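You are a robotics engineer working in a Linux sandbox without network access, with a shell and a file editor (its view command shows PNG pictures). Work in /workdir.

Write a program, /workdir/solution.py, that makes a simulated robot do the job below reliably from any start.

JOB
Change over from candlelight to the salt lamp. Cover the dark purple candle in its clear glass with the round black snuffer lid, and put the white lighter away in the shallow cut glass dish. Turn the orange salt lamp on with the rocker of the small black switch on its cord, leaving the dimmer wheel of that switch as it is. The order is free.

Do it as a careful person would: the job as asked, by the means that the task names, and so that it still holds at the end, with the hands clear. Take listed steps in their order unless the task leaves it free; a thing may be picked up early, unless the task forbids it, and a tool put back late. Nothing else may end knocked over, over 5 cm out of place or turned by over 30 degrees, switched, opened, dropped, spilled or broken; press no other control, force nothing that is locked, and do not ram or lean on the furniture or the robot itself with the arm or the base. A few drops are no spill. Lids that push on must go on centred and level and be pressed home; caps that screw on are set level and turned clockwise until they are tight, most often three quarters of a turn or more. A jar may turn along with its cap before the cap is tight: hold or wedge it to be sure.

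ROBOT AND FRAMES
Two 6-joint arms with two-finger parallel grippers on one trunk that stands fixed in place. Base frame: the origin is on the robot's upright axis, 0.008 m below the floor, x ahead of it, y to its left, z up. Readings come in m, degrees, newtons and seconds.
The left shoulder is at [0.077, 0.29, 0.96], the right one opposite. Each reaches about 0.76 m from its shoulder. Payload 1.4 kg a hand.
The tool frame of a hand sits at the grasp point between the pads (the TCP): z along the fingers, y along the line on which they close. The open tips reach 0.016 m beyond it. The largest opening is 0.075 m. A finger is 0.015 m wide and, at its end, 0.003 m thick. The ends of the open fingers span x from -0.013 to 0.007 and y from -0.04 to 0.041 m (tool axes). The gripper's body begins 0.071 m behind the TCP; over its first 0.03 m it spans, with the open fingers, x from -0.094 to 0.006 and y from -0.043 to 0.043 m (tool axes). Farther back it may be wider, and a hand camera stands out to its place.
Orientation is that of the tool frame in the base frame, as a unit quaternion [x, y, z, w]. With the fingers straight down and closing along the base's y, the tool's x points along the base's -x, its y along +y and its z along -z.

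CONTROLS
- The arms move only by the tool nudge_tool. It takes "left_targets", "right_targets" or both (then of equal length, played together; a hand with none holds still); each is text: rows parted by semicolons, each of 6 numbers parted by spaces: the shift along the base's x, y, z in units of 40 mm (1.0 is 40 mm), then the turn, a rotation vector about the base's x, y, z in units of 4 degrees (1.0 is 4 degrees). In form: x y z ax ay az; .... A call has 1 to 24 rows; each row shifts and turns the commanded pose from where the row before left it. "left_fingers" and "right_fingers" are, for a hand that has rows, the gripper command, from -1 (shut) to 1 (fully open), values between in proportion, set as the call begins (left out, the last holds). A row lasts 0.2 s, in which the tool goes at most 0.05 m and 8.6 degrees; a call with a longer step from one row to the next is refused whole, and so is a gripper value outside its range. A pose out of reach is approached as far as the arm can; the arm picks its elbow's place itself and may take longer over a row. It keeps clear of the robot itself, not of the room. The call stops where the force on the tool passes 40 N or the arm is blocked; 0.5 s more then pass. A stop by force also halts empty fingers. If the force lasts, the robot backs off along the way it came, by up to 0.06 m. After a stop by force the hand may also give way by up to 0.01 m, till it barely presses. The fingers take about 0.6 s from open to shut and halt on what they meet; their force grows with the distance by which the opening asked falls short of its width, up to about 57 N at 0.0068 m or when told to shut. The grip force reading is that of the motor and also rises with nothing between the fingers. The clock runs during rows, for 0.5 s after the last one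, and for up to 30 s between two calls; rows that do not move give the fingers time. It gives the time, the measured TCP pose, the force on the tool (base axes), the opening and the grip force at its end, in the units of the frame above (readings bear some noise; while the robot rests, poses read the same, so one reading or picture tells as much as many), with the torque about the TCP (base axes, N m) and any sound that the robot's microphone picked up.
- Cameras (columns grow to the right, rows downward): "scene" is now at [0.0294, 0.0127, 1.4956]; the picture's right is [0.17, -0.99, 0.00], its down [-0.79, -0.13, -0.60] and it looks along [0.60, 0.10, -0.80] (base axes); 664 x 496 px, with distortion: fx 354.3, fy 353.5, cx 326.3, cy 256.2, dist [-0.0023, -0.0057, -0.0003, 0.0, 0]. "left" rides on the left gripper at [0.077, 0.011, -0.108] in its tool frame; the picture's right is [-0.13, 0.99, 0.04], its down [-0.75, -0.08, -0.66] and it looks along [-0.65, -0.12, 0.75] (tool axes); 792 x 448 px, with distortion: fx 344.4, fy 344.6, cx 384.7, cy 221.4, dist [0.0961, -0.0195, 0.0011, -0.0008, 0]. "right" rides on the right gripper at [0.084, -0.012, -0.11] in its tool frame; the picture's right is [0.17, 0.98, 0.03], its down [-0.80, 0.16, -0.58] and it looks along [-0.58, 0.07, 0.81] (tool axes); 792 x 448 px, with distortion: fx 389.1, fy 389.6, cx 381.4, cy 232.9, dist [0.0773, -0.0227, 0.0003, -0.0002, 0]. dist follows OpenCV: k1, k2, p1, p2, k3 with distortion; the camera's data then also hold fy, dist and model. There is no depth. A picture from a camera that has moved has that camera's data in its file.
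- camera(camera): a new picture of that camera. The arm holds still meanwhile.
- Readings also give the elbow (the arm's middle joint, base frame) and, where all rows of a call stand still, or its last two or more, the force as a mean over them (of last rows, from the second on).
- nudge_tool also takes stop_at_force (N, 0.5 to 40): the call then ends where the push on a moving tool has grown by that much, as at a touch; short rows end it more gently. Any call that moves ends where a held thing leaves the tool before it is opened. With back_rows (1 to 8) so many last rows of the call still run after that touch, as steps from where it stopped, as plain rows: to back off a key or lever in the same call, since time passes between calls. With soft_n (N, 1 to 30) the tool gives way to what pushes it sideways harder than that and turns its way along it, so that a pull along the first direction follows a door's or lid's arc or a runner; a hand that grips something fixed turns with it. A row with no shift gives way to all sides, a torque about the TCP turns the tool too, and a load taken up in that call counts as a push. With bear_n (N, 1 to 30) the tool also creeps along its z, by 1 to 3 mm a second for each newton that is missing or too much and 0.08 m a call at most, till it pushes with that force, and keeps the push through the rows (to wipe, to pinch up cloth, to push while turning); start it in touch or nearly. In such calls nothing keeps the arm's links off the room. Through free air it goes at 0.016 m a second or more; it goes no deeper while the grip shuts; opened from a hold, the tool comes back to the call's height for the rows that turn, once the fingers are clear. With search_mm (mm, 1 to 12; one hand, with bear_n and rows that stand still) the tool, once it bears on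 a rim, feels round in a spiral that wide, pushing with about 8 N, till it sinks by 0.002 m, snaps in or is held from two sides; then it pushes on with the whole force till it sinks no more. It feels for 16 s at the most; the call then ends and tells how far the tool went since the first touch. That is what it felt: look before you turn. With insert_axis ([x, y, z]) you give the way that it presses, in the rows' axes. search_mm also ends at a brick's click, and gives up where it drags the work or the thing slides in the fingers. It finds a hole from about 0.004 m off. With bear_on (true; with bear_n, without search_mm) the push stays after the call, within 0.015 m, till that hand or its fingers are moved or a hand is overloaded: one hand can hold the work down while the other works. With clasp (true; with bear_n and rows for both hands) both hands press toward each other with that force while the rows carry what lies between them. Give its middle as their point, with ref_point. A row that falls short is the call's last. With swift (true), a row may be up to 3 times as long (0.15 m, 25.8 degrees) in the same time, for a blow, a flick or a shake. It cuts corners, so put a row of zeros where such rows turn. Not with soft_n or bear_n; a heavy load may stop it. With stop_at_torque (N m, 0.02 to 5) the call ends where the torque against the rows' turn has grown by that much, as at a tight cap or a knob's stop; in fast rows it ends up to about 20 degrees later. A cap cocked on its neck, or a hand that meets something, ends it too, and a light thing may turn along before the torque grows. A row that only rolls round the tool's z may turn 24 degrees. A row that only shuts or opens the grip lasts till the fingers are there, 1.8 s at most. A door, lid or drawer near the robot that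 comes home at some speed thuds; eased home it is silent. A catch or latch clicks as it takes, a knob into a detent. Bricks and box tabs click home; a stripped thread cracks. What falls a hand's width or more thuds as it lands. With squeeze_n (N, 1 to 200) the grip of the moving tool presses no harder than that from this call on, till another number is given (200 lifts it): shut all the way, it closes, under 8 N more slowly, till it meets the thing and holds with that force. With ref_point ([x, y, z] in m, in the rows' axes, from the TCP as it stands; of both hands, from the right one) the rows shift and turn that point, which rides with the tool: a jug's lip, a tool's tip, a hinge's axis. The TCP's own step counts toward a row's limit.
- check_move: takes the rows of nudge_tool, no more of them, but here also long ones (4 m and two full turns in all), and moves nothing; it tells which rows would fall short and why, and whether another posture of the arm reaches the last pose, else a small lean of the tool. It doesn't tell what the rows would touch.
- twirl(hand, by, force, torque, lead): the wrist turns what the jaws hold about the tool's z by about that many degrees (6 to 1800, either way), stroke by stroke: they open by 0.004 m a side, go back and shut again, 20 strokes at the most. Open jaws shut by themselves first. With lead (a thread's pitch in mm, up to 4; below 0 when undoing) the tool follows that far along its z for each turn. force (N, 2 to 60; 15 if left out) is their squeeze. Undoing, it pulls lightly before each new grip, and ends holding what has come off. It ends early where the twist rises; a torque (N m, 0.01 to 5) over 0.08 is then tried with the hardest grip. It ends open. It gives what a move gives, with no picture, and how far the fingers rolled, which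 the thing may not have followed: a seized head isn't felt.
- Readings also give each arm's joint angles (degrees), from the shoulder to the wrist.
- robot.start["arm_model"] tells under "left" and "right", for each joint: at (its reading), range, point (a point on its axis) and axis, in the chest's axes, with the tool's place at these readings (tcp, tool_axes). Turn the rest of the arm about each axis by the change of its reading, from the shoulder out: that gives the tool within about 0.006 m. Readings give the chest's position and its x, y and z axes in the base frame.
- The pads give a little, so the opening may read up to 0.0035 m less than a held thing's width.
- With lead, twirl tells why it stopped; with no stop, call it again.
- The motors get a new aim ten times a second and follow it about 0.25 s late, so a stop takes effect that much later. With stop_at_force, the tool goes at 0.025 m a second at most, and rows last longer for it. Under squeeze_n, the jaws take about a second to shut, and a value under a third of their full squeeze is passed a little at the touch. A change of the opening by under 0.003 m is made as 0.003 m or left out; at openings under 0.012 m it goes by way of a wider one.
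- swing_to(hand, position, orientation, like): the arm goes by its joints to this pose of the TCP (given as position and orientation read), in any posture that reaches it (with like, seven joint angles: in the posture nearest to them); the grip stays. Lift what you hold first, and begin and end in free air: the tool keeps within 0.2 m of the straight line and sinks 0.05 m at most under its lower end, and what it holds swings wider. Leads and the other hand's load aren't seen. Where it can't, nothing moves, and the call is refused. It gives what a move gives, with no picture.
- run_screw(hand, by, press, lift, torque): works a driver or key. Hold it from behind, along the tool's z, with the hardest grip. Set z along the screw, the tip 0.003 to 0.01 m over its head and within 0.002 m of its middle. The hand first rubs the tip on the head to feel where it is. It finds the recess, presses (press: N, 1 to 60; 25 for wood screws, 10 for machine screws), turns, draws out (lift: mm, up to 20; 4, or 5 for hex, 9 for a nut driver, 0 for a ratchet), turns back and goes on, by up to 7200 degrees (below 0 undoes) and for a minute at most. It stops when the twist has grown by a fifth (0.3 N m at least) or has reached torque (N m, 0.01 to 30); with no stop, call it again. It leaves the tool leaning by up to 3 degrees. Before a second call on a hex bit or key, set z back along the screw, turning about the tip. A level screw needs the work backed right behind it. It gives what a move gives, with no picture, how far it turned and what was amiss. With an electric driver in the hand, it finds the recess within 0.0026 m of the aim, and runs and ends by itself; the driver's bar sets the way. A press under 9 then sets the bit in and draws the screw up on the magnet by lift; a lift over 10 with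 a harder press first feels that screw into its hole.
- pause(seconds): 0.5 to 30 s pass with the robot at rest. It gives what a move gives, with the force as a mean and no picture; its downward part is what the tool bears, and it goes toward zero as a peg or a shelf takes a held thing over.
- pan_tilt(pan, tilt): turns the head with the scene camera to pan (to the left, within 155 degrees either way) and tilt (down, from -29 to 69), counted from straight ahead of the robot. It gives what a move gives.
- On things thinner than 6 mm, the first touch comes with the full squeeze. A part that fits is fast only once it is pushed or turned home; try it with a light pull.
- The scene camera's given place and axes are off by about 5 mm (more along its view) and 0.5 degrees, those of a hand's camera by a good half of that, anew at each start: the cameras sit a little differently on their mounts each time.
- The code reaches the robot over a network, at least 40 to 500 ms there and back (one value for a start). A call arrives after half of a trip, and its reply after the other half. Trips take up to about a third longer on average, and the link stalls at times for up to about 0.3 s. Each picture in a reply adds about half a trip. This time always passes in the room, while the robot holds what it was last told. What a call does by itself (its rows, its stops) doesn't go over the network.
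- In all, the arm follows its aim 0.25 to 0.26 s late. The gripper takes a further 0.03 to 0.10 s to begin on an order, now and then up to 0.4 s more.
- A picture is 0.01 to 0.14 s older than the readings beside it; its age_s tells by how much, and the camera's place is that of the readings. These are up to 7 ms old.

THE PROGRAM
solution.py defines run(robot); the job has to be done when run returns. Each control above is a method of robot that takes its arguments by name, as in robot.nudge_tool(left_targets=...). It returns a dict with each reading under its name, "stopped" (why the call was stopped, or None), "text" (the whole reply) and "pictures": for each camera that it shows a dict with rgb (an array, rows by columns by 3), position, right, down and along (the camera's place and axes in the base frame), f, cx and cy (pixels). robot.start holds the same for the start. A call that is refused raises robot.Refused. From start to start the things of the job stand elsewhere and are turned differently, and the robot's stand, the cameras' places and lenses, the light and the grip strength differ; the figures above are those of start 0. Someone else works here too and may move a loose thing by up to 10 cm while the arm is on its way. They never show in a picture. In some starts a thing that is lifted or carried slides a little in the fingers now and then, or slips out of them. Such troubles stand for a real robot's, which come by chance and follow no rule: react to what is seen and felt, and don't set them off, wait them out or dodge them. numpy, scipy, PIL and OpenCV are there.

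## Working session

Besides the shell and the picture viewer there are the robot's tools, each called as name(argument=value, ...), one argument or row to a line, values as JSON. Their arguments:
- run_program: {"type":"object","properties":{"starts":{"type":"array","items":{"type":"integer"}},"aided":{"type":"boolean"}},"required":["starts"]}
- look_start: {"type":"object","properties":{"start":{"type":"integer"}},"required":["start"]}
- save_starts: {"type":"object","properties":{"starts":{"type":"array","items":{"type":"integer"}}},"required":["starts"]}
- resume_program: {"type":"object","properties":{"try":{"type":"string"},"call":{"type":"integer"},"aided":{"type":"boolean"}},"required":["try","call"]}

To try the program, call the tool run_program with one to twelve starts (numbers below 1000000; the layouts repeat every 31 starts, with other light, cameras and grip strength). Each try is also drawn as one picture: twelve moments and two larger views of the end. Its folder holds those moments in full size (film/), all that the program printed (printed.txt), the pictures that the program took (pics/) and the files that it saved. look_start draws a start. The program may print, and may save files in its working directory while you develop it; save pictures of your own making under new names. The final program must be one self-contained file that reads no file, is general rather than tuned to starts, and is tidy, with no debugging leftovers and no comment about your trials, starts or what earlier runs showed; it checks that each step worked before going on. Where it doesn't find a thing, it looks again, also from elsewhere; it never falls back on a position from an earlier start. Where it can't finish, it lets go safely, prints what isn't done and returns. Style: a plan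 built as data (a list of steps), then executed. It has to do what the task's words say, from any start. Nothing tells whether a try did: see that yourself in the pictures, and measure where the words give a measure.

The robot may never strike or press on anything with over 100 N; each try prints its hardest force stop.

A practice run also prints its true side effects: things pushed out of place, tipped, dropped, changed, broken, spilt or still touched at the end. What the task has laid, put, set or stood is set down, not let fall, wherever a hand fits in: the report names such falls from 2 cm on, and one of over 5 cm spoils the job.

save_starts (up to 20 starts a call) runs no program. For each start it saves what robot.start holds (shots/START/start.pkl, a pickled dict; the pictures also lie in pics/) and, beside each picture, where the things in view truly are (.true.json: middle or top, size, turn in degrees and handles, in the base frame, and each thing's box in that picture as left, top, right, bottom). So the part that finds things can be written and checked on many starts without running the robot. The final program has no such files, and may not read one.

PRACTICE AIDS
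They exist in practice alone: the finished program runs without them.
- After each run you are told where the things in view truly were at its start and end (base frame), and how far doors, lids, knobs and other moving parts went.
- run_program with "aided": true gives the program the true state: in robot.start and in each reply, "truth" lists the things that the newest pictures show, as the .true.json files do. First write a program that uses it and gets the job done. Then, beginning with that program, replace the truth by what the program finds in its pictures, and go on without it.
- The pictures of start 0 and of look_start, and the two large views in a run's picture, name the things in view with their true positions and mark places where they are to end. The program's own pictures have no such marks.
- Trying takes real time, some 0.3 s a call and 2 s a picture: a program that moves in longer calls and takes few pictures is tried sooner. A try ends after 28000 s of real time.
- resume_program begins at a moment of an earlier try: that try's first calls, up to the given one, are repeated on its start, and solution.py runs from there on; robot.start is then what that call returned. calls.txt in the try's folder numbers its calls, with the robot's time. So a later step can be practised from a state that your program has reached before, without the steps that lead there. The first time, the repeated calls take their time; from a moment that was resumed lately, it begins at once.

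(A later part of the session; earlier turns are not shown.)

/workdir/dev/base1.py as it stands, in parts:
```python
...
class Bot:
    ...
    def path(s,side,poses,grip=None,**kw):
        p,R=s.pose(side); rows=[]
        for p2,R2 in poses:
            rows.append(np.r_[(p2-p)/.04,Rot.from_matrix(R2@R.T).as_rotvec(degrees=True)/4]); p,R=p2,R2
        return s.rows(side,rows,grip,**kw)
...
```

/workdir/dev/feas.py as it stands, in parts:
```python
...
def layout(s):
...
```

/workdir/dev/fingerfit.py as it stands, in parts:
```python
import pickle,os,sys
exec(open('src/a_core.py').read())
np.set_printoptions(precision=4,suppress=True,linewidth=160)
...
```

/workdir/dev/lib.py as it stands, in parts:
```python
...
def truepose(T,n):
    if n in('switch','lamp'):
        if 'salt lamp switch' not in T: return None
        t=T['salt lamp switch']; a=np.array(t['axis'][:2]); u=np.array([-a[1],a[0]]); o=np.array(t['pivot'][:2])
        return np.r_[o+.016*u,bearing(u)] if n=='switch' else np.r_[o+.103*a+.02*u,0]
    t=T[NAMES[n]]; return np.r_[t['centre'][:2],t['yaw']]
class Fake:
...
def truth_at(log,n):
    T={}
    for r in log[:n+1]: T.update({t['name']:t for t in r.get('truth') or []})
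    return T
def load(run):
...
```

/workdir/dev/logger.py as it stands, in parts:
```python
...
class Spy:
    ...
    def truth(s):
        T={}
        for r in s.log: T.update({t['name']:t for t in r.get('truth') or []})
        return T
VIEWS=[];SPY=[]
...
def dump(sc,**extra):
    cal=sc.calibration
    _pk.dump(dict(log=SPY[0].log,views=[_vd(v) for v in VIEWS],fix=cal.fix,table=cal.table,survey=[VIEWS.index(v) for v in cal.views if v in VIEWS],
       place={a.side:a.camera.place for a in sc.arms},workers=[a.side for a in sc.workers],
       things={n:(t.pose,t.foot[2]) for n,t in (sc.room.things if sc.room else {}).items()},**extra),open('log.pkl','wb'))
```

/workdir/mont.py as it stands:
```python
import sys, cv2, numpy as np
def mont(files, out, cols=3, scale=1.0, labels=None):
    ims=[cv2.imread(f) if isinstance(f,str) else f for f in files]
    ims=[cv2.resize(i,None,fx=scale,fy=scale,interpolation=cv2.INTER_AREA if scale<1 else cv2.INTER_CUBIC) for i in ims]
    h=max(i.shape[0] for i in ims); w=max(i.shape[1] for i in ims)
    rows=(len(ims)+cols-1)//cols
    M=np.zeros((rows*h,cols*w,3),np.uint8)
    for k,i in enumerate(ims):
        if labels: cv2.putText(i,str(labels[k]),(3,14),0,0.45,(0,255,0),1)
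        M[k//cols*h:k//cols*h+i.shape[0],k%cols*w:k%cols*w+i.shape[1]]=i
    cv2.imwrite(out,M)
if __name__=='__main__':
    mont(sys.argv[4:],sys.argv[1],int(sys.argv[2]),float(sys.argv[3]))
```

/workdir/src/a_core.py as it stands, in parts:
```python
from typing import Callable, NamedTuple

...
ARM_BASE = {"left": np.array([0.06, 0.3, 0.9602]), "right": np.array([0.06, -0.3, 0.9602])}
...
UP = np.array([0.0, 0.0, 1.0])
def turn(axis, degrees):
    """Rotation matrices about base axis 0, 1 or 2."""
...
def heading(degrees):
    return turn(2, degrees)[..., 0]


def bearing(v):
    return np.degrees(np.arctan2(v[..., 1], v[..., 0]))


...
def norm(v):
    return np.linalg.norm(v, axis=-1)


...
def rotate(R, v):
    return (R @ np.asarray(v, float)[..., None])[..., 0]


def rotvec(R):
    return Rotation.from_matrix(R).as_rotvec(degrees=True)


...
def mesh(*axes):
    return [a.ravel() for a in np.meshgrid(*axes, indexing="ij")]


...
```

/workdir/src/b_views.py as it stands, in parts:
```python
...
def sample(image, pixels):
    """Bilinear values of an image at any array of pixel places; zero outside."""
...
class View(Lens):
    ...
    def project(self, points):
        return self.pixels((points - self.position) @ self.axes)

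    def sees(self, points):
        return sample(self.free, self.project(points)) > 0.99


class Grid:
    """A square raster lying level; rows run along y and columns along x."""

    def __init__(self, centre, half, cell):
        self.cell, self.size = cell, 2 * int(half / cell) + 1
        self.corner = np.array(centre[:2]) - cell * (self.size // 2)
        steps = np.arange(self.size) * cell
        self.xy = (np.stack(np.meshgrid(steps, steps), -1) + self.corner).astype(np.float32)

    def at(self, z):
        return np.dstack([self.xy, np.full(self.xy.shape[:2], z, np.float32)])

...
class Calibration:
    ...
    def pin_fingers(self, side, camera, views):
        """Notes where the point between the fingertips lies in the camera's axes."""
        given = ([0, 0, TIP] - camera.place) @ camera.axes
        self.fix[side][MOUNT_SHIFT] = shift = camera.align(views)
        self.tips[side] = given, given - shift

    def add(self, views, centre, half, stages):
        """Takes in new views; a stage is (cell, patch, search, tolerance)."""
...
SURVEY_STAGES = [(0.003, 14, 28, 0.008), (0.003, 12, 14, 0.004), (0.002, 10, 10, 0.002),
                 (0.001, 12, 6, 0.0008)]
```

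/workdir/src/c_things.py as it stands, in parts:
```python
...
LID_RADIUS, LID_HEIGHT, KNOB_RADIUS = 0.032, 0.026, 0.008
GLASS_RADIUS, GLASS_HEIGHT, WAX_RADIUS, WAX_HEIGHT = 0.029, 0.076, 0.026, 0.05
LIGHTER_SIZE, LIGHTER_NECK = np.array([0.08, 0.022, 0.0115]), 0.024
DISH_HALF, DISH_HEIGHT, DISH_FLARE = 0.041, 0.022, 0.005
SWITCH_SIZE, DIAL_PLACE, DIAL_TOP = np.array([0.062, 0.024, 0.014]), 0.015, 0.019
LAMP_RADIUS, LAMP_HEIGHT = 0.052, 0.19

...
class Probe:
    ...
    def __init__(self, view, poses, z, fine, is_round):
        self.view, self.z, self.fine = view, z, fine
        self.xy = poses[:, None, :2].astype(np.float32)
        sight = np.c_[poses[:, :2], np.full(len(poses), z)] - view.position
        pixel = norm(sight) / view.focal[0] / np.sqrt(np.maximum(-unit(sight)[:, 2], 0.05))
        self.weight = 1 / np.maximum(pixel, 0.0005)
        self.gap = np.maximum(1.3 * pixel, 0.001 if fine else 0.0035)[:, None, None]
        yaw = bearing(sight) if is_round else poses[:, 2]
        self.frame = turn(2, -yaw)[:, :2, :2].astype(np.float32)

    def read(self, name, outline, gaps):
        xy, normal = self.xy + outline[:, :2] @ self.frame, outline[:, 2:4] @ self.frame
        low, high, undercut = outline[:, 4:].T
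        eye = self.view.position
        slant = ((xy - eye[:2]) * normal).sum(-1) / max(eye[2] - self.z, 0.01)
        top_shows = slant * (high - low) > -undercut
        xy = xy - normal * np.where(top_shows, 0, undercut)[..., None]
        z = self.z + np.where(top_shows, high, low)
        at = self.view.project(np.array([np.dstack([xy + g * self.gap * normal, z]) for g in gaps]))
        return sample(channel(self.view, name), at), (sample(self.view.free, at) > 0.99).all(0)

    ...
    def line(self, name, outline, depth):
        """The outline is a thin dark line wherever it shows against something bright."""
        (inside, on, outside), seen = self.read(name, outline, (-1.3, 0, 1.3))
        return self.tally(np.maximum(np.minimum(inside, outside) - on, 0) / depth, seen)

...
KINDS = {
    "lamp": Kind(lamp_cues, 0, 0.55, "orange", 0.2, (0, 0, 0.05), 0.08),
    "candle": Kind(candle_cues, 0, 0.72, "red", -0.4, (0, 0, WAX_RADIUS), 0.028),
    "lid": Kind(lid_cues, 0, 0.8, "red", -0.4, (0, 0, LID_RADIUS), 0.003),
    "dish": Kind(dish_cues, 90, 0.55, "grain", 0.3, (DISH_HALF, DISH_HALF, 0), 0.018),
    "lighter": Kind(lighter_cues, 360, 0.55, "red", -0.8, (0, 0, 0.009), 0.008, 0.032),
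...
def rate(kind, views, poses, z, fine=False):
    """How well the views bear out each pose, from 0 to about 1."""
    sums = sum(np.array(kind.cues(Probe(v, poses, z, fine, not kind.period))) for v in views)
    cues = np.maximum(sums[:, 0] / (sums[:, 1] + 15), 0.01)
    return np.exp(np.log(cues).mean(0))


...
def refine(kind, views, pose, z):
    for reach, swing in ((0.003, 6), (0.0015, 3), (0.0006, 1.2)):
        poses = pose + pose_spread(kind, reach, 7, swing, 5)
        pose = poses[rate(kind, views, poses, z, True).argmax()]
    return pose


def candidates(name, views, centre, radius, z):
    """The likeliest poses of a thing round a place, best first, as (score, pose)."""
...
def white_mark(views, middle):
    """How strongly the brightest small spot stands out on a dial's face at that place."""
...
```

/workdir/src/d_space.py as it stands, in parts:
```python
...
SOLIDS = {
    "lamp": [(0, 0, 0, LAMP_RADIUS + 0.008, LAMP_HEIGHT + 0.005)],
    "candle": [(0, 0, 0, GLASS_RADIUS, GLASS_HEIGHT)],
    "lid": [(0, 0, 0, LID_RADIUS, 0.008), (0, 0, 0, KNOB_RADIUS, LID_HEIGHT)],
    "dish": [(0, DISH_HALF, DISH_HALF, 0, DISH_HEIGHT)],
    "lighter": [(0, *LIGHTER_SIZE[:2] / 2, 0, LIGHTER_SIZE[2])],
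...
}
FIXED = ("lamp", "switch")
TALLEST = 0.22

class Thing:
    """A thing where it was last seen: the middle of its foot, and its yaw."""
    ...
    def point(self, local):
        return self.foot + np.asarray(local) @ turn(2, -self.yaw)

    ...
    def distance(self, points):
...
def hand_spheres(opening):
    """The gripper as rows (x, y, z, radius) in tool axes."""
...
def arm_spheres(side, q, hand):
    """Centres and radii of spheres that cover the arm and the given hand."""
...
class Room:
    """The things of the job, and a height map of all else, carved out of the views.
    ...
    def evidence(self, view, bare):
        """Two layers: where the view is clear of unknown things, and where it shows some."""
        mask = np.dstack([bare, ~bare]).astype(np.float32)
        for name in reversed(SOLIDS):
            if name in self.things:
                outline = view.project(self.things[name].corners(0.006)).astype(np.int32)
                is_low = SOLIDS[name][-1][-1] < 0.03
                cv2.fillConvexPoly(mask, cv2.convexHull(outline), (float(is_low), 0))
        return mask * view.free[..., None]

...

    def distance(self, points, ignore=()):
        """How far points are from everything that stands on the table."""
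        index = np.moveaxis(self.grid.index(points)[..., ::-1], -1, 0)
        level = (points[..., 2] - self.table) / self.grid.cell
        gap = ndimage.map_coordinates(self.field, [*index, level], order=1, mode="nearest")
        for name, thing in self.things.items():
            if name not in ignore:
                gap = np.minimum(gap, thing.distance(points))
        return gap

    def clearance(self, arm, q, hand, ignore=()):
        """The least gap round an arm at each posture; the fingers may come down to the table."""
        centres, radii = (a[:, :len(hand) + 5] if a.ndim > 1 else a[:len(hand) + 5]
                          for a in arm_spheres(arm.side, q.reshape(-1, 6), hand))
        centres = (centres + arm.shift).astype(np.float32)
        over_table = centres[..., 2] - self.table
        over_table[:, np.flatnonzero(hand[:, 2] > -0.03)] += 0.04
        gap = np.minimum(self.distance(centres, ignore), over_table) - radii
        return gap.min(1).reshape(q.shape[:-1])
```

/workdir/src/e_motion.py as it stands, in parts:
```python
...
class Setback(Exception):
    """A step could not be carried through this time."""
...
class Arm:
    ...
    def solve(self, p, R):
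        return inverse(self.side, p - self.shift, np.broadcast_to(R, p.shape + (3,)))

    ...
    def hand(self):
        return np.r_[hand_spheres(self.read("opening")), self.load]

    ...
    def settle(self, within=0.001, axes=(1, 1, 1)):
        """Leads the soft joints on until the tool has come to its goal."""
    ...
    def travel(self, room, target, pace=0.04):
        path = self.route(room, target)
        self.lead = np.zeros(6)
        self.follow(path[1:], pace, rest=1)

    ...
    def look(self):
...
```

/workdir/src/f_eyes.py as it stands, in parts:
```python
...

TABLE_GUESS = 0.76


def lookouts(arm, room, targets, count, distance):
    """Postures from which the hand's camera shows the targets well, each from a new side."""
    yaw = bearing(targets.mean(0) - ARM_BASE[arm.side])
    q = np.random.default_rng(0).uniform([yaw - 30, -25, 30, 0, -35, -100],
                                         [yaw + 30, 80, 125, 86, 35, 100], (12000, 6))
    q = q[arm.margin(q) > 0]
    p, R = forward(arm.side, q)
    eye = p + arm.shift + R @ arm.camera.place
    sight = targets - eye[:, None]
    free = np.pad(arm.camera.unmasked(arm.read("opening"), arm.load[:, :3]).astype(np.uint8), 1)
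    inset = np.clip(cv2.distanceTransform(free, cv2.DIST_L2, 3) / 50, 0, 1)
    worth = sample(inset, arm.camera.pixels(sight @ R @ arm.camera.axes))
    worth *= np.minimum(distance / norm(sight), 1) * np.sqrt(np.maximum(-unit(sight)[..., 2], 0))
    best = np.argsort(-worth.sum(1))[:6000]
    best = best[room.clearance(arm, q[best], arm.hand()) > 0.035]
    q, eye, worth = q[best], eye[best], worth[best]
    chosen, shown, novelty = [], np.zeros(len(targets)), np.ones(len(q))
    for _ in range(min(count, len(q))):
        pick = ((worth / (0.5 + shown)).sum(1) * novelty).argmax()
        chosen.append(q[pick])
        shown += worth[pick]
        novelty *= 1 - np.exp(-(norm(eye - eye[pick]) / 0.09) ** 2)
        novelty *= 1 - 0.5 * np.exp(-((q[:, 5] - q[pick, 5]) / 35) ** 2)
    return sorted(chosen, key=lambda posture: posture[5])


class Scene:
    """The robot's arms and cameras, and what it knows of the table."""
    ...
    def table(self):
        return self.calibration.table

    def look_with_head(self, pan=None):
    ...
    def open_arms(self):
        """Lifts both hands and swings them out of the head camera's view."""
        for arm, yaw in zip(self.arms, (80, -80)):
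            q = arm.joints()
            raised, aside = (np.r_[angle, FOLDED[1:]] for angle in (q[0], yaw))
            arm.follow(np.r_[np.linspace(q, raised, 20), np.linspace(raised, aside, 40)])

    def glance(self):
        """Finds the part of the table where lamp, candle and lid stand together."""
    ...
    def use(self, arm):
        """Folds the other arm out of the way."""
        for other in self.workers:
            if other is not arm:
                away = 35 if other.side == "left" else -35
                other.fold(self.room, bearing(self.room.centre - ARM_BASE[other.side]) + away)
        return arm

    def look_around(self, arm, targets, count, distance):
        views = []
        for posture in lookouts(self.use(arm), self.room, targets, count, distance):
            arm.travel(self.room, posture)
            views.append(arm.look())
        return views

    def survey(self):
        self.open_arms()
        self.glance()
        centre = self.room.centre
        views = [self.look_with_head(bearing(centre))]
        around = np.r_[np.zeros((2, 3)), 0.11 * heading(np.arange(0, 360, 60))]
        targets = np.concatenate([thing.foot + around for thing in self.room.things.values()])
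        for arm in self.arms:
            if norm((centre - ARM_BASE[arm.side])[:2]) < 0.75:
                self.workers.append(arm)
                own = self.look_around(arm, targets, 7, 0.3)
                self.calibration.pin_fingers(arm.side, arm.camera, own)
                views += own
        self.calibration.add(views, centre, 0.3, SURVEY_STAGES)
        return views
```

View /workdir/v/a.png

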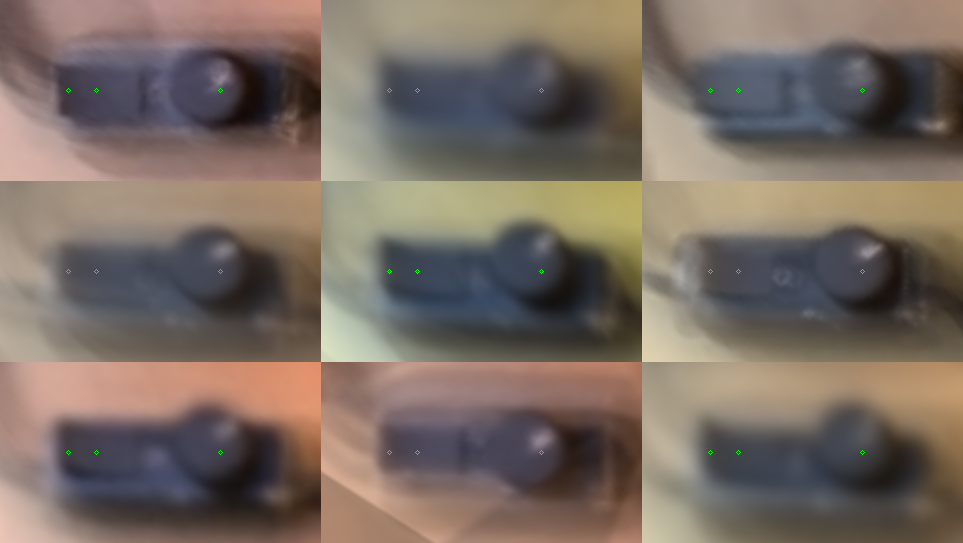

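```bash
cd /workdir && python3 - <<'EOF'
s=open('src/d_space.py').read()
a=s.index("    def distance(self, points, ignore=())")
s=s[:a]+'''    def distance(self, points, ignore=()):
        """How far points are from everything that stands on the table, up to AMPLE."""
        index = np.moveaxis(self.grid.index(points)[..., ::-1], -1, 0)
        level = (points[..., 2] - self.table) / self.grid.cell
        gap = ndimage.map_coordinates(self.field, [*index, level], order=1, mode="nearest")
        for name, thing in self.things.items():
            if name not in ignore:
                corners = thing.corners()
                near = ((points > corners.min(0) - AMPLE) & (points < corners.max(0) + AMPLE)).all(-1)
                gap[near] = np.minimum(gap[near], thing.distance(points[near]))
        return np.minimum(gap, AMPLE)

    def clearance(self, arm, q, hand, ignore=()):
        """The least gap round hand and forearm at each posture; fingers may touch the table."""
        centres, radii = arm_spheres(arm.side, q.reshape(-1, 6), hand)
        centres, radii = centres[:, :-5] + arm.shift, radii[:-5]
        over_table = centres[..., 2] - self.table
        over_table[:, np.flatnonzero(hand[:, 2] > -0.03)] = AMPLE
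        gap = np.minimum(self.distance(centres, ignore), over_table + 0.003) - radii
        return gap.min(1).reshape(q.shape[:-1])


'''
s=s.replace("TALLEST = 0.22","TALLEST, AMPLE = 0.22, 0.085")
open('src/d_space.py','w').write(s)
s=open('src/c_things.py').read()
s=s.replace("0.015, 0.019\n","0.014, 0.02\n")
open('src/c_things.py','w').write(s)
EOF
cat > src/g_plans.py <<'EOF'
# ---------------------------------------------------------------------------
# Choosing how to take, set down, slide and press.
# ---------------------------------------------------------------------------

PAD = np.array([-0.002, 0, 0.009])
HOVER, LEAST_GAP, NEVER = 0.055, 0.007, 1e4
TILTS = np.arange(-30, 51, 4)
APPROACH_OPENING = {"lid": 0.04, "lighter": 0.044}
HELD_WIDTH = {"lid": 2 * KNOB_RADIUS, "lighter": LIGHTER_SIZE[1]}
DISH_FLOOR = 0.007


class Move(NamedTuple):
    """A tool pose for one arm, with the cost of all that goes with it."""
    cost: float
    arm: Arm
    position: np.ndarray
    axes: np.ndarray
    to: np.ndarray = None


def tool_axes(toward, tilt, bank=0, roll=0):
    """The fingers lean from straight down toward a bearing; unbanked, they close level."""
    return turn(2, toward) @ turn(0, bank) @ turn(1, -tilt) @ np.diag([-1.0, 1, -1]) @ turn(2, roll)


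def lowest_tip(R, opening=0.0):
    """The lowest place on the fingertips, counted from the TCP."""
    tips = hand_spheres(opening)[:12, :3] @ np.swapaxes(R, -1, -2)
    share = np.exp(-tips[..., 2:] / 0.0005)
    return (tips * share).sum(-2) / share.sum(-2)


def strain(arm, room, p, R, opening, ignore):
    """How awkward it is to come down on each pose; NEVER where it cannot be done."""
    q = arm.solve(p, R)
    margin = np.minimum(arm.margin(q), arm.margin(arm.solve(p + HOVER * UP, R)) + 6)
    gap = np.zeros(margin.shape)
    for part in np.array_split(np.argwhere(margin > 0), margin.size // 20000 + 1):
        gap[tuple(part.T)] = room.clearance(arm, q[tuple(part.T)], hand_spheres(opening), ignore)
    cost = (np.maximum(15 - margin, 0) / 10) ** 2 + (np.maximum(0.03 - gap, 0) / 0.012) ** 2
    return np.where(gap > LEAST_GAP, cost + (q[..., 4] / 60) ** 2 + (q[..., 5] / 200) ** 2, NEVER)


def cheapest(moves, trouble):
    best = min(moves, key=lambda move: move.cost)
    if best.cost >= NEVER:
        raise Setback(trouble)
    return best


def grip_place(name, R, toward, reach):
    """The TCP, counted from the thing's foot, for a grip that far beyond the thing's middle."""
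    p = heading(toward) * np.asarray(reach)[..., None] - R @ PAD
    p[..., 2] = (0.012 if name == "lid" else 0.001) - lowest_tip(R, HELD_WIDTH[name])[..., 2]
    return p


def plan_setting(arm, room, name, tilt, reach):
    """The best way to set down a thing that is held at this tilt and reach."""
    if name == "lid":
        site, height = room.things["candle"], GLASS_HEIGHT
        toward, slant, bank = mesh(np.arange(0, 360, 6), [0, -4, 4], [0])
        cost = abs(slant)
    else:
        site, height = room.things["dish"], DISH_FLOOR
        corner, askew, slant, bank = mesh([45, 135, 225, 315], [0, -8, 8], [0, -8, 8], [0, -12, 12])
        toward, cost = site.yaw + corner + askew, (abs(askew) + abs(slant)) / 6 + abs(bank) / 12
    held = tool_axes(0, tilt)
    foot = -grip_place(name, held, 0, reach) @ held
    R = tool_axes(toward, tilt + slant, bank)
    lift = height + 0.0005 * abs(slant) + 0.0002 * abs(bank)
    p = site.foot + lift[:, None] * UP - R @ foot
    cost = cost + strain(arm, room, p, R, HELD_WIDTH[name] + 0.012,
                         (name,) if name == "lid" else (name, "dish"))
    best = cost.argmin()
    return Move(cost[best], arm, p[best], R[best])


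def grip_table(arm, room, thing, feet):
    """Grips as (costs, TCP from the foot, axes, tilt, reach), were the thing at each of the feet."""
    is_lid = thing.name == "lid"
    tilts, reaches = mesh(TILTS, [0] if is_lid else [0, -0.009, -0.018, 0.009])
    setting = np.array([plan_setting(arm, room, thing.name, *hold).cost for hold in zip(tilts, reaches)])
    if is_lid:
        hold, toward, askew, bank = mesh(np.arange(len(tilts)), np.arange(0, 360, 8), [0], [0])
    else:
        hold, toward, askew, bank = mesh(np.arange(len(tilts)), thing.yaw + np.array([0, 180]),
                                         [0, -12, 12], [0, -10, 10])
    usable = setting[hold] <= max(setting.min(), NEVER - 1)
    hold, toward, askew, bank = (values[usable] for values in (hold, toward, askew, bank))
    tilt, reach = tilts[hold], reaches[hold]
    R = tool_axes(toward + askew, tilt, bank)
    p = grip_place(thing.name, R, toward, reach)
    cost = setting[hold] + (tilt / 40) ** 2 + (reach / 0.013) ** 2 + abs(askew) / 8 + abs(bank) / 5
    return (cost + strain(arm, room, feet[:, None] + p, R, APPROACH_OPENING[thing.name], (thing.name,)),
            p, R, tilt, reach)


def plan_taking(arms, room, thing):
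    """The best grip with which the thing can also be set down; its cost is NEVER if none is."""
    moves = []
    for arm in arms:
        (cost,), p, R, tilt, reach = grip_table(arm, room, thing, thing.foot[None])
        best = cost.argmin()
        moves.append(Move(cost[best], arm, thing.foot + p[best], R[best], (tilt[best], reach[best])))
    return min(moves, key=lambda move: move.cost)


def pokes(arm, point, swings, tilts, rolls):
    """Tool axes for touching with shut fingers, the TCP from the touched point, and the tilts."""
    swing, tilt, roll = mesh(swings, tilts, rolls)
    R = tool_axes(bearing(point - ARM_BASE[arm.side]) + swing, tilt, roll=roll)
    return R, -lowest_tip(R), tilt


def plan_press(arms, room, point):
    moves = []
    for arm in arms:
        R, p, tilt = pokes(arm, point, np.arange(-60, 61, 10), np.arange(0, 61, 3), np.arange(-110, 111, 10))
        cost = (tilt / 30) ** 2 + strain(arm, room, point + p - 0.004 * UP, R, 0, ("switch",))
        fingers = point + p[:, None] + hand_spheres(0)[:, :3] @ np.swapaxes(R, 1, 2)
        from_dial = norm(fingers - room.things["switch"].point([DIAL_PLACE, 0, DIAL_TOP])).min(1)
        cost += (np.maximum(0.03 - from_dial, 0) / 0.008) ** 2
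        moves.append(Move(cost.min(), arm, point + p[cost.argmin()], R[cost.argmin()]))
    return cheapest(moves, "the switch is out of reach")


def free_feet(room, thing, grid):
    """Which cells of the grid the thing could lie on, turned as it is."""
    rim = thing.corners()
    rim = (np.linspace(rim, np.roll(rim, 1, 0), 5).reshape(-1, 3) - thing.foot) * [1, 1, 0]
    points = grid.at(room.table + 0.004)[:, :, None] + np.unique(rim.round(4), axis=0)
    gap = np.minimum(room.distance(points, (thing.name,)),
                     sample(room.inland, room.grid.index(points)) - 0.004).min(2)
    return gap >= min(0.007, gap[grid.size // 2, grid.size // 2] - 0.001)


def plan_slide(arms, room, thing):
    """The first of the straight pulls that bring a thing to where it can be taken."""
    grid = Grid(thing.foot, 0.22, 0.014)
    free = free_feet(room, thing, grid)
    feet = grid.at(thing.foot[2])[free].astype(float)
    number = np.where(free, np.cumsum(free).reshape(free.shape) - 1, -1)
    spots = thing.point([[0, 0, LID_HEIGHT]] if thing.name == "lid" else
                        [[x, 0, LIGHTER_SIZE[2]] for x in (-0.003, -0.026, 0.014)]) - thing.foot
    options, strains = [], []
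    for arm in arms:
        R, p, tilt = pokes(arm, thing.foot, [-40, -20, 0, 20, 40], [20, 38, 48, 54, 58],
                           [-108, -88, -55, 0, 55, 88, 108])
        for spot in spots:
            options += [(arm, *pose) for pose in zip(spot + p, R)]
            strains.append((tilt / 50) ** 2 + 30 * norm(spot[:2])
                           + strain(arm, room, feet[:, None] + spot + p, R, 0, (thing.name,)))
    strains = np.concatenate(strains, 1).astype(np.float32)
    a, b = np.triu_indices(len(feet), 1)
    cells = np.round(grid.index(np.linspace(feet[a], feet[b], 14, axis=1))).astype(int)
    passed = number[cells[..., 1], cells[..., 0]]
    length = norm(feet[a] - feet[b])
    legs, choice = np.zeros((2, len(feet), len(feet)))
    for k in np.flatnonzero((passed >= 0).all(1) & (length < 0.2)):
        worst = strains[passed[k]].max(0)
        legs[a[k], b[k]] = 1 + 0.5 * worst.min() + 10 * length[k] if worst.min() < NEVER else 0
        choice[a[k], b[k]] = choice[b[k], a[k]] = worst.argmin()
    here = number[grid.size // 2, grid.size // 2]
    cost, before = dijkstra(legs, False, here, True)
    cost[here] = np.inf
    reached = np.isfinite(cost)
    cost[reached] += np.min([grip_table(arm, room, thing, feet[reached])[0].min(1) for arm in arms], 0)
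    stop = cost.argmin()
    while before[stop] >= 0 and before[stop] != here:
        stop = before[stop]
    arm, p, R = options[int(choice[here, stop])]
    return Move(cost.min(), arm, thing.foot + p, R, feet[stop] + p)


EOF
cat > dev/p1.py <<'EOF'
exec(open('dev/lib.py').read())
sys.path.insert(0,'dev'); import feas
def synth(s):
    d,obs,tz=feas.layout(s)
    for r in glob.glob('runs/0*_start*/log.pkl'):
        if 'salt lamp switch' not in d and int(r.split('start')[1].split('/')[0])%31==s and int(r[5:8])>=8:
            d['salt lamp switch']=truth_at(pickle.load(open(r,'rb'))['log'],40)['salt lamp switch']
    if 'salt lamp switch' not in d:
        c=np.array(d['cut glass dish']['centre']); u=heading(135); a=heading(45); o=c-.31*u-(.02 if s==16 else .12)*a
        d['salt lamp switch']=dict(pivot=o,axis=a)
    things={n:Thing(n,truepose(d,n),tz) for n in KINDS}
    t=d['salt lamp switch']; a=np.array(t['axis'][:2]); o=np.array(t['pivot'][:2]); u=np.array([-a[1],a[0]])
    cyl=[(*v[:2],.015,.08) for k,v in obs.items() if 'lip' in k]+[(*(o+.218*a+.14*u),.05,.12),(*(o+.28*a+.12*u),.05,.2)]
    for n,r,h in(('makeup sponge',.025,.045),('eyeshadow pot',.025,.04),('eyeshadow palette',.05,.03),('nail polish cap',.015,.055)):
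        if n in d: cyl.append((*d[n]['centre'][:2],r,h))
    def chart(self,views):
        self.inland[:]=(self.grid.xy-o)@a+.055
        for x,y,r,h in cyl: self.heights[norm(self.grid.xy-[x,y])<r]=h
    Room.chart=chart; room=Room(things,tz,[1])
    sc=Scene(Fake(pickle.load(open(f'shots/{s}/start.pkl','rb')))); sc.room=room; sc.workers=[a for a in sc.arms if norm((room.centre-ARM_BASE[a.side])[:2])<.75]
    return sc
def desc(m): 
    q=m.arm.solve(m.position,m.axes); return '%s c%.1f t%.0f r%.0f'%(m.arm.side[0],m.cost,np.degrees(np.arccos(-m.axes[2,2])),q[5]) if m.cost<NEVER else 'NONE'
def story(sc,n):
    out=n+': '
    for k in range(4):
        th=sc.room.things[n]; m=plan_taking(sc.workers,sc.room,th)
        if m.cost>7:
            sl=plan_slide(sc.workers,sc.room,th)
            if sl.cost<min(m.cost,NEVER):
                dd=sl.to-sl.position; out+='slide(%s %s) '%(desc(sl),(dd[:2]*100).round().astype(int)); sc.room.things[n]=Thing(n,th.pose+dd*[1,1,0],th.foot[2]); continue
        break
    return out+desc(m)
if __name__=='__main__':
  for s in (map(int,sys.argv[1:]) if sys.argv[1:] else range(31)):
    sc=synth(s); t=time.time(); a=story(sc,'lid'); c=sc.room.things['candle']
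    sc.room.things['lid']=Thing('lid',c.pose,c.foot[2]+GLASS_HEIGHT)
    print(s,a,'|',story(sc,'lighter'),'%.0fs'%(time.time()-t),flush=True)
EOF
python3 dev/p1.py
```

```text
0 lid: l c3.2 t38 r-16 | lighter: slide(l c13.7 t54 r-37 [ 0 15]) slide(l c7.7 t38 r-52 [-4  7]) l c5.4 t28 r61 4s
1 lid: r c2.3 t6 r-9 | lighter: slide(r c4.7 t20 r-29 [3 6]) r c1.6 t34 r53 3s
2 lid: r c3.8 t46 r0 | lighter: slide(l c11.0 t38 r70 [-1 -1]) l c9.2 t46 r31 3s
3 lid: r c3.0 t34 r2 | lighter: slide(r c12.7 t48 r-35 [-3  0]) l c10.5 t46 r21 4s
4 lid: r c2.7 t26 r-1 | lighter: slide(l c12.3 t58 r-52 [-4 -4]) slide(r c8.5 t54 r50 [ 0 -7]) r c5.1 t39 r-66 4s
5 lid: l c2.8 t30 r-8 | lighter: slide(l c5.5 t38 r-104 [-7  6]) l c1.7 t38 r27 3s
6 lid: r c3.3 t30 r5 | lighter: NONE 2s
7 lid: l c2.5 t18 r-28 | lighter: l c0.1 t2 r-37 0s
8 lid: slide(l c11.3 t20 r82 [ 1 -1]) l c9.9 t50 r-28 | lighter: l c5.5 t38 r8 1s
9 lid: r c3.2 t38 r-4 | lighter: slide(l c5.7 t48 r102 [-17   0]) l c1.9 t26 r-6 2s
10 lid: r c2.3 t2 r2 | lighter: r c0.3 t18 r-28 0s
11 lid: l c2.3 t6 r-13 | lighter: l c1.6 t30 r-57 0s
12 lid: r c2.6 t22 r-8 | lighter: slide(r c6.8 t38 r104 [-1 -8]) r c4.3 t42 r-20 3s
13 lid: r c5.7 t50 r0 | lighter: r c3.0 t42 r-19 0s
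14 lid: l c3.4 t34 r-70 | lighter: slide(l c6.8 t38 r-84 [-6 17]) l c2.3 t12 r-88 3s
15 lid: r c2.7 t26 r-4 | lighter: slide(l c9.2 t38 r-104 [-1  3]) slide(l c6.7 t38 r-84 [-3  3]) l c4.5 t35 r29 4s
16 lid: slide(l c6.0 t20 r92 [ 0 -6]) r c4.0 t42 r3 | lighter: slide(l c10.0 t38 r103 [-6  0]) r c7.9 t47 r-28 6s
17 lid: l c3.1 t34 r-5 | lighter: slide(l c17.7 t54 r-37 [-3  4]) slide(l c13.6 t48 r-36 [0 1]) l c11.3 t38 r17 5s
18 lid: r c2.8 t30 r2 | lighter: NONE 1s
19 lid: r c2.3 t2 r-1 | lighter: r c3.3 t22 r-44 0s
20 lid: r c2.3 t2 r-3 | lighter: r c6.6 t30 r-56 0s
21 lid: r c2.7 t26 r3 | lighter: slide(l c10.8 t48 r-84 [ 0 -4]) slide(r c7.2 t38 r60 [ 0 -6]) r c4.4 t43 r-76 5s
22 lid: r c5.2 t46 r-2 | lighter: slide(l c11.3 t38 r-104 [-1  4]) l c8.1 t46 r20 4s
23 lid: r c2.8 t30 r-0 | lighter: slide(l c11.7 t38 r-103 [-1 -1]) slide(r c8.5 t58 r38 [-6 -7]) r c5.4 t39 r-74 4s
24 lid: r c3.4 t42 r-5 | lighter: slide(l c12.2 t54 r-101 [-3  3]) slide(l c8.5 t38 r103 [-14  -1]) l c4.7 t34 r-45 3s
25 lid: r c3.0 t34 r0 | lighter: NONE 2s
26 lid: r c3.0 t34 r1 | lighter: slide(l c21.8 t54 r86 [-4 -1]) slide(l c17.3 t54 r-67 [-3  0]) l c14.7 t47 r21 6s
27 lid: l c2.4 t6 r3 | lighter: l c1.6 t14 r-100 0s
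28 lid: r c3.8 t46 r-1 | lighter: slide(r c8.4 t38 r84 [-3 -3]) r c6.4 t38 r-24 1s
29 lid: l c2.4 t10 r2 | lighter: l c4.8 t38 r-62 0s
30 lid: l c6.6 t42 r-16 | lighter: NONE 2s
```

```bash
cd /workdir && python3 - <<'EOF'
s=open('src/c_things.py').read()
s=s.replace("        self.view, self.z, self.fine = view, z, fine\n","        self.view, self.z, self.fine = view, np.broadcast_to(z, len(poses))[:, None], fine\n")
s=s.replace("np.c_[poses[:, :2], np.full(len(poses), z)]","np.c_[poses[:, :2], self.z]").replace("max(eye[2] - self.z, 0.01)","np.maximum(eye[2] - self.z, 0.01)")
open('src/c_things.py','w').write(s)

s=open('src/b_views.py').read()
s=s.replace('''        return sample(self.free, self.project(points)) > 0.99
''','''        return sample(self.free, self.project(points)) > 0.99

    def outline(self, points):
        return cv2.convexHull(self.project(points).astype(np.int32))

    def past(self, screens):
        """The same view without what these sets of corner points hide."""
        view = copy(self)
        view.free = self.free.copy()
        for corners in screens:
            if ((corners - self.position) @ self.axes)[:, 2].min() > 0.01:
                cv2.fillConvexPoly(view.free, self.outline(corners), 0)
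        return view
''')
open('src/b_views.py','w').write(s)
s=open('src/a_core.py').read()
s=s.replace("from typing","from copy import copy\nfrom typing")
open('src/a_core.py','w').write(s)

s=open('src/d_space.py').read()
s=s.replace('''                outline = view.project(self.things[name].corners(0.006)).astype(np.int32)
                is_low = SOLIDS[name][-1][-1] < 0.03
                cv2.fillConvexPoly(mask, cv2.convexHull(outline), (float(is_low), 0))''','''                cv2.fillConvexPoly(mask, view.outline(self.things[name].corners(0.006)),
                                   (float(name not in TALL), 0))''')
s=s.replace('FIXED = ("lamp", "switch")','FIXED, TALL = ("lamp", "switch"), ("lamp", "candle")')
open('src/d_space.py','w').write(s)

s=open('src/g_plans.py').read()
s=s.replace('''def plan_setting(arm, room, name, tilt, reach):
    """The best way to set down a thing that is held at this tilt and reach."""''','''def plan_setting(arm, room, name, tilt, foot):
    """The best way to set down a thing taken at this tilt; its foot is given in tool axes."""''')
s=s.replace('''    held = tool_axes(0, tilt)
    foot = -grip_place(name, held, 0, reach) @ held
''','')
s=s.replace('''    setting = np.array([plan_setting(arm, room, thing.name, *hold).cost for hold in zip(tilts, reaches)])
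''','''    level = tool_axes(0, tilts)
    in_hand = -rotate(np.swapaxes(level, 1, 2), grip_place(thing.name, level, 0, reaches))
    setting = np.array([plan_setting(arm, room, thing.name, *hold).cost for hold in zip(tilts, in_hand)])
''')
s=s.replace("p, R, tilt, reach)\n","p, R, tilt)\n").replace("(cost,), p, R, tilt, reach =","(cost,), p, R, tilt =").replace("R[best], (tilt[best], reach[best])))","R[best], tilt=tilt[best]))").replace("axes, tilt, reach), were","axes, tilt), were")
s=s.replace("    to: np.ndarray = None\n","    to: np.ndarray = None\n    tilt: float = 0.0\n")
open('src/g_plans.py','w').write(s)

s=open('src/f_eyes.py').read()
a=s.index("    def survey(self):")
s=s[:a]+'''    def survey(self):
        """Looks the table over from all sides, calibrates the arms on it and finds the things."""
        self.open_arms()
        self.glance()
        centre = self.room.centre
        views = [self.look_with_head(bearing(centre))]
        targets = np.concatenate([around(thing.foot, 0.11) for thing in self.room.things.values()])
        for arm in self.arms:
            if norm((centre - ARM_BASE[arm.side])[:2]) < 0.75:
                self.workers.append(arm)
                own = self.look_around(arm, targets, 7, 0.3)
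                self.calibration.pin_fingers(arm.side, arm.camera, own)
                views += own
        self.calibration.add(views, centre, 0.3, SURVEY_STAGES)
        for name in KINDS:
            near, radius = (self.things["lamp"].foot, 0.18) if name == "switch" else (centre, 0.35)
            self.things[name] = self.find(name, views, near, radius) or self.search(name, near, radius)
        self.room = Room(self.things, self.table, views)

    def unhidden(self, name, views):
        screens = [self.things[tall].corners(-0.003) for tall in TALL if tall in self.things]
        return views if name in TALL + ("lid",) else [view.past(screens) for view in views]

    def find(self, name, views, near, radius):
        """The thing as the views show it round a place, on the table or on its site; else None."""
        views, kind, found = self.unhidden(name, views), KINDS[name], []
        others = [thing for thing in self.things.values() if thing.name != name]
        for score, pose in candidates(name, views, near, radius, self.table):
            if all(other.distance(np.r_[pose[:2], self.table]) > 0.005
                   for other in others if other.foot[2] < self.table + 0.003):
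                found.append((score, pose, self.table))
        site, height = SITES.get(name, (None, 0))
        if site in self.things:
            z = self.table + height
            found += [(*entry, z) for entry in candidates(name, views, self.things[site].foot, 0.03, z)]
        score, pose, z = max(found, key=lambda entry: entry[0], default=(0, None, None))
        return Thing(name, refine(kind, views, pose, z), z) if score >= kind.least else None

    def search(self, name, near, radius):
        """Looks for a thing from new places, over ever more of the table."""
        views = []
        for spread in (0.5 * radius, radius):
            for arm in self.workers:
                views += self.look_around(arm, around(near, spread), 3, 0.3)
                if thing := self.find(name, views, near, radius + spread):
                    return thing
        raise Setback(f"the {name} is nowhere in sight")

    def locate(self, name, arm, near=None):
        """Looks at a thing afresh, and for it if it is not near where it should be."""
        near = self.things[name].foot if near is None else near
        views = self.look_around(arm, around(near, 0.04), 2, 0.2)
        self.things[name] = self.find(name, views, near, 0.13) or self.search(name, near, 0.25)
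        return self.things[name]

    def sight_offset(self, name, view):
        """How far a thing seems to lie from its known place, across the line of sight.

        None if the view does not show it there."""
        thing, kind, views = self.things[name], KINDS[name], self.unhidden(name, [view])
        across = np.linalg.svd([thing.foot - view.position])[2][1:]
        offset = np.zeros(3)
        for span, fine in ((0.006, False), (0.003, True), (0.001, True), (0, False)):
            offsets = offset + np.stack(mesh(*[np.linspace(-span, span, 7)] * 2), 1) @ across
            scores = rate(kind, views, thing.pose + offsets * [1, 1, 0], thing.foot[2] + offsets[:, 2], fine)
            offset = offsets[scores.argmax()]
        return offset if scores.max() >= kind.least and norm(offset) < 0.007 else None


'''
s=s.replace('''def lookouts(''','''def around(point, radius):
    return point + np.r_[np.zeros((2, 3)), radius * heading(np.arange(0, 360, 60))]


def lookouts(''')
s=s.replace("TABLE_GUESS = 0.76\n",'TABLE_GUESS = 0.76\nSITES = {"lid": ("candle", GLASS_HEIGHT), "lighter": ("dish", DISH_FLOOR)}\n')
open('src/f_eyes.py','w').write(s)
s=open('src/g_plans.py').read().replace("DISH_FLOOR = 0.007\n","")
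open('src/g_plans.py','w').write(s)
s=open('src/c_things.py').read().replace("DISH_FLARE = 0.041, 0.022, 0.005","DISH_FLARE, DISH_FLOOR = 0.041, 0.022, 0.005, 0.007")
open('src/c_things.py','w').write(s)
EOF
cat > src/h_job.py <<'EOF'
# ---------------------------------------------------------------------------
# The job.
# ---------------------------------------------------------------------------

def hover_over(scene, move, name, height=HOVER):
    """Goes over a pose and checks that the named thing is still there.

    Returns the pose's position as corrected by that look, or None if the thing has moved."""
    arm, known = scene.use(move.arm), scene.things[name]
    posture = arm.solve(move.position + height * UP, move.axes)
    arm.travel(scene.room, posture)
    offset = scene.sight_offset(name, arm.look())
    if offset is None:
        seen = scene.locate(name, arm)
        if norm(seen.foot - known.foot) > 0.005:
            return None
        offset = seen.foot - known.foot
        arm.travel(scene.room, posture)
    return move.position + offset


def come_down(arm, position, pause):
    """Lowers the tool onto a position, truing it up at the pause's height."""
    arm.line(position + pause * UP)
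    arm.settle()
    arm.line(position, pace=0.005)


def rise(arm, height=HOVER):
    arm.line(arm.goal[0] + height * UP)


def slide(scene, name, move):
    arm = move.arm
    arm.grip = 0
    position = hover_over(scene, move, name)
    if position is not None:
        shift = move.to - move.position
        come_down(arm, position - 0.006 * UP, 0.014)
        arm.line(arm.goal[0] + shift, pace=0.008)
        rise(arm)
        scene.locate(name, arm, scene.things[name].foot + shift)


def take(scene, name):
    """Picks a thing up, after pulling it within reach if need be. Returns arm, tilt and foot."""
    for _ in range(10):
        thing = scene.things[name]
        move = plan_taking(scene.workers, scene.room, thing)
        if move.cost > 8 and (pull := plan_slide(scene.workers, scene.room, thing)).cost < min(move.cost - 1, NEVER):
            slide(scene, name, pull)
            continue
        if move.cost >= NEVER:
            break
        arm = move.arm
        arm.grip = APPROACH_OPENING[name]
        position = hover_over(scene, move, name)
        if position is None:
            continue
        come_down(arm, position, 0.017)
        arm.settle(0.0015)
        if abs(arm.fingers(0) - HELD_WIDTH[name]) > 0.005:
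            raise Setback(f"the fingers did not close on the {name}")
        p, R = arm.pose()
        foot = thing.foot + position - move.position
        arm.load = np.pad((thing.corners() - thing.foot + foot - p) @ R, ((0, 0), (0, 1)))
        del scene.things[name]
        rise(arm)
        return arm, move.tilt, (foot - p) @ R * [1, 0, 1]
    raise Setback(f"the {name} cannot be got hold of")


def put(scene, name):
    arm, tilt, foot = take(scene, name)
    site, height = SITES[name]
    position = None
    while position is None:
        move = cheapest([plan_setting(arm, scene.room, name, tilt, foot)], f"the {site} is out of reach")
        position = hover_over(scene, move, site, 0.04)
    come_down(arm, position - 0.002 * UP, 0.02 if name == "lighter" else 0.01)
    arm.fingers(HELD_WIDTH[name] + 0.012)
    arm.load = arm.load[:0]
    scene.things[name] = Thing(name, scene.things[site].pose, scene.table + height)
    rise(arm)
    scene.locate(name, arm)


EOF
cat >> dev/logger.py <<'EOF'
NOTES=[]
def note(*a):
    NOTES.append((len(SPY[0].log)-1,len(VIEWS)-1)+a)
def _wrap(owner,name,fmt):
    f=getattr(owner,name) if owner else globals()[name]
    def g(*a,**k):
        t=_tm.process_time(); r=f(*a,**k)
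        x=fmt(r,*a,**k)
        if x is not None: note(name,x,round(_tm.process_time()-t,1))
        return r
    if owner: setattr(owner,name,g)
    else: globals()[name]=g
def _mv(m,*a,**k):
    return dict(side=m.arm.side,cost=round(float(m.cost),1),tilt=int(np.degrees(np.arccos(-m.axes[2,2]))),q=m.arm.solve(m.position,m.axes).round(),to=None if m.to is None else ((m.to-m.position)[:2]*1000).round())
for _n in('plan_taking','plan_slide','cheapest'): _wrap(None,_n,_mv)
_wrap(Scene,'find',lambda r,s,n,v,*a:(n,None if r is None else np.r_[r.foot,r.yaw].round(4),len(v)))
_wrap(Scene,'sight_offset',lambda r,s,n,v:(n,None if r is None else (r*1000).round(1),np.r_[s.things[n].foot,s.things[n].yaw].round(4)))
_wrap(Arm,'follow',lambda r,s,*a,**k:(s.side,s.goal[0].round(4),((s.pose()[0]-s.goal[0])*1000).round(1),rotvec(s.pose()[1]@s.goal[1].T).round(1),(s.lead[:3]*1000).round(1)))
EOF
cat > dev/x2.py <<'EOF'
def run(robot):
    import traceback
    SPY.append(Spy(robot)); sc=Scene(SPY[0])
    try:
        sc.survey()
        put(sc,'lid'); put(sc,'lighter')
        sw=sc.things['switch']; V=sc.calibration.views
        if white_mark(V,sw.point([.014,0,DIAL_TOP]))<white_mark(V,sw.point([-.014,0,DIAL_TOP])): sw.yaw+=180
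        m=plan_press(sc.workers,sc.room,sw.point([-.022,0,.017])); arm=m.arm; arm.grip=0
        p=hover_over(sc,m,'switch'); sc.look_with_head()
        come_down(arm,p,.008)
        for k in range(12):
            r=arm.line(arm.goal[0]-.003*UP,rest=2)
            if SPY[0].truth()['salt lamp switch']['now']>5: print(r['text'][-200:]); break
        rise(arm,.07); arm.look(); sc.look_with_head()
    except Exception: traceback.print_exc()
    finally: dump(sc,notes=NOTES)
EOF
./build.sh dev/logger.py dev/x2.py
cat > dev/story.py <<'EOF'
import pickle,sys,numpy as np
np.set_printoptions(precision=4,suppress=True,linewidth=200)
d=pickle.load(open(sys.argv[1]+'/log.pkl','rb')); L=d['log']; a=int(sys.argv[2]) if len(sys.argv)>2 else 0; b=int(sys.argv[3]) if len(sys.argv)>3 else 9999
full=len(sys.argv)>2
T={};P={}
def f(x):
    if isinstance(x,np.ndarray): return '['+' '.join('%g'%v for v in x)+']'
    if isinstance(x,(tuple,list)): return ' '.join(f(y) for y in x)
    if isinstance(x,dict): return ' '.join(k[0]+'='+f(v) for k,v in x.items() if v is not None)
    return str(x)
for i,r in enumerate(L):
    ch=''
    for t in r.get('truth') or []:
        if t['name'] in('candle snuffer lid','glass candle','lighter','cut glass dish','salt lamp switch','dimmer dial'):
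            s=str(t['now']) if 'now' in t else '%s y%.0f t%.0f'%(f(np.array(t['centre'])),t['yaw'],t['tilt'])
            if T.get(t['name'])!=s: ch+=' *%s %s'%(t['name'].split()[-1],s); T[t['name']]=s
    if not a<=i<b: continue
    extra=[(k,r[k]) for k in r if 'sound' in k or 'heard' in k]
    for n in d['notes']:
        if n[0]==i:
            if n[2]=='follow':
                if full: s=n[3][0]; print(i,s[0],f(n[3][1:]),'F',f(np.array(r[s+'_force'])),r[s+'_opening'],ch,extra or '',r['stopped'] or ''); ch=''; extra=0
            else: print(i,'v%d'%n[1],n[2],f(n[3:]))
    if ch or extra or r.get('stopped'): print(i,ch,extra or '',r.get('stopped') or '')
EOF
```

```text
1507 solution.py
```

run_program(
  starts=[9],
  aided=true,
)

```text
start 9: the program ran to its end; ended at 430 s after 184 calls; force stops 0; side effects: none; picture: runs/010_start9/film.png
truly, at the start (base frame, m): candle snuffer lid middle [0.508, 0.026, 0.768], turned -89.0 degrees; glass candle middle [0.633, -0.107, 0.793], turned -11.0 degrees; lighter middle [0.708, -0.031, 0.761], turned 152.0 degrees; cut glass dish middle [0.612, 0.099, 0.766], turned -149.0 degrees; salt lamp switch middle [0.738, -0.208, 0.77], turned to -12.0 degrees (shut -12.0, open 12.0); lipstick cap middle [0.424, 0.12, 0.805], turned -169.0 degrees; lipstick cap middle [0.46, 0.09, 0.805], turned -149.0 degrees; lipstick middle [0.424, 0.12, 0.788], turned -169.0 degrees; lipstick middle [0.46, 0.09, 0.788], turned -149.0 degrees; lipstick cap middle [0.518, 0.192, 0.805], turned 180.0 degrees; lipstick middle [0.518, 0.192, 0.788], turned 180.0 degrees; palette lid middle [0.598, 0.238, 0.766], turned to -0.0 degrees (shut 0.0, open 135.0); eyeshadow palette middle [0.598, 0.238,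 0.759], turned -82.0 degrees; eyeshadow pot lid middle [0.661, 0.187, 0.775], turned -137.0 degrees; eyeshadow pot middle [0.661, 0.187, 0.766], turned -137.0 degrees; lighter button middle [0.678, -0.008, 0.761], slid to -0.0 (shut 0.0, open 0.004)
truly, at the end (base frame, m): candle snuffer lid middle [0.637, -0.106, 0.844], turned -110.0 degrees; glass candle middle [0.633, -0.107, 0.793], turned -11.0 degrees; lighter middle [0.686, -0.029, 0.761], turned 149.0 degrees; cut glass dish middle [0.612, 0.099, 0.766], turned -149.0 degrees; lipstick cap middle [0.518, 0.192, 0.805], turned 180.0 degrees; lipstick middle [0.518, 0.192, 0.788], turned 180.0 degrees; lipstick cap middle [0.424, 0.12, 0.805], turned -169.0 degrees; palette lid middle [0.598, 0.238, 0.766], turned to -0.0 degrees (shut 0.0, open 135.0); eyeshadow palette middle [0.598, 0.238, 0.759], turned -82.0 degrees; lipstick middle [0.424, 0.12, 0.788], turned -169.0 degrees; lipstick cap middle [0.46, 0.09, 0.805], turned -149.0 degrees; swatch card middle [0.654, 0.333, 0.756], turned -131.0 degrees; lipstick middle [0.46, 0.09, 0.788], turned -149.0 degrees; eyeshadow pot lid middle [0.661, 0.187, 0.775], turned -137.0 degrees; eyeshadow pot middle [0.661, 0.187, 0.766], turned -137.0 degrees
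truly, parts that move: salt lamp switch turns from -12 (shut) to 12 (open) degrees: -12 at the start, -12 to -12 on the way, -12 at the end; palette lid turns from 0 (shut) to 135 (open) degrees: -0 at the start, -0 to -0 on the way, -0 at the end; lighter button slides from 0 (shut) to 4 (open) mm: -0 at the start, -0 to -0 on the way, -0 at the end; dimmer dial turns from -120 (shut) to 120 (open) degrees: 120 at the start, 120 to 120 on the way, 120 at the end
Traceback (most recent call last):
  File "solution.py", line 1496, in run
    put(sc,'lid'); put(sc,'lighter')
                   ~~~^^^^^^^^^^^^^^
  File "solution.py", line 1431, in put
    arm, tilt, foot = take(scene, name)
                      ~~~~^^^^^^^^^^^^^
  File "solution.py", line 1427, in take
    raise Setback(f"the {name} cannot be got hold of")
<run_path>.Setback: the lighter cannot be got hold of
```

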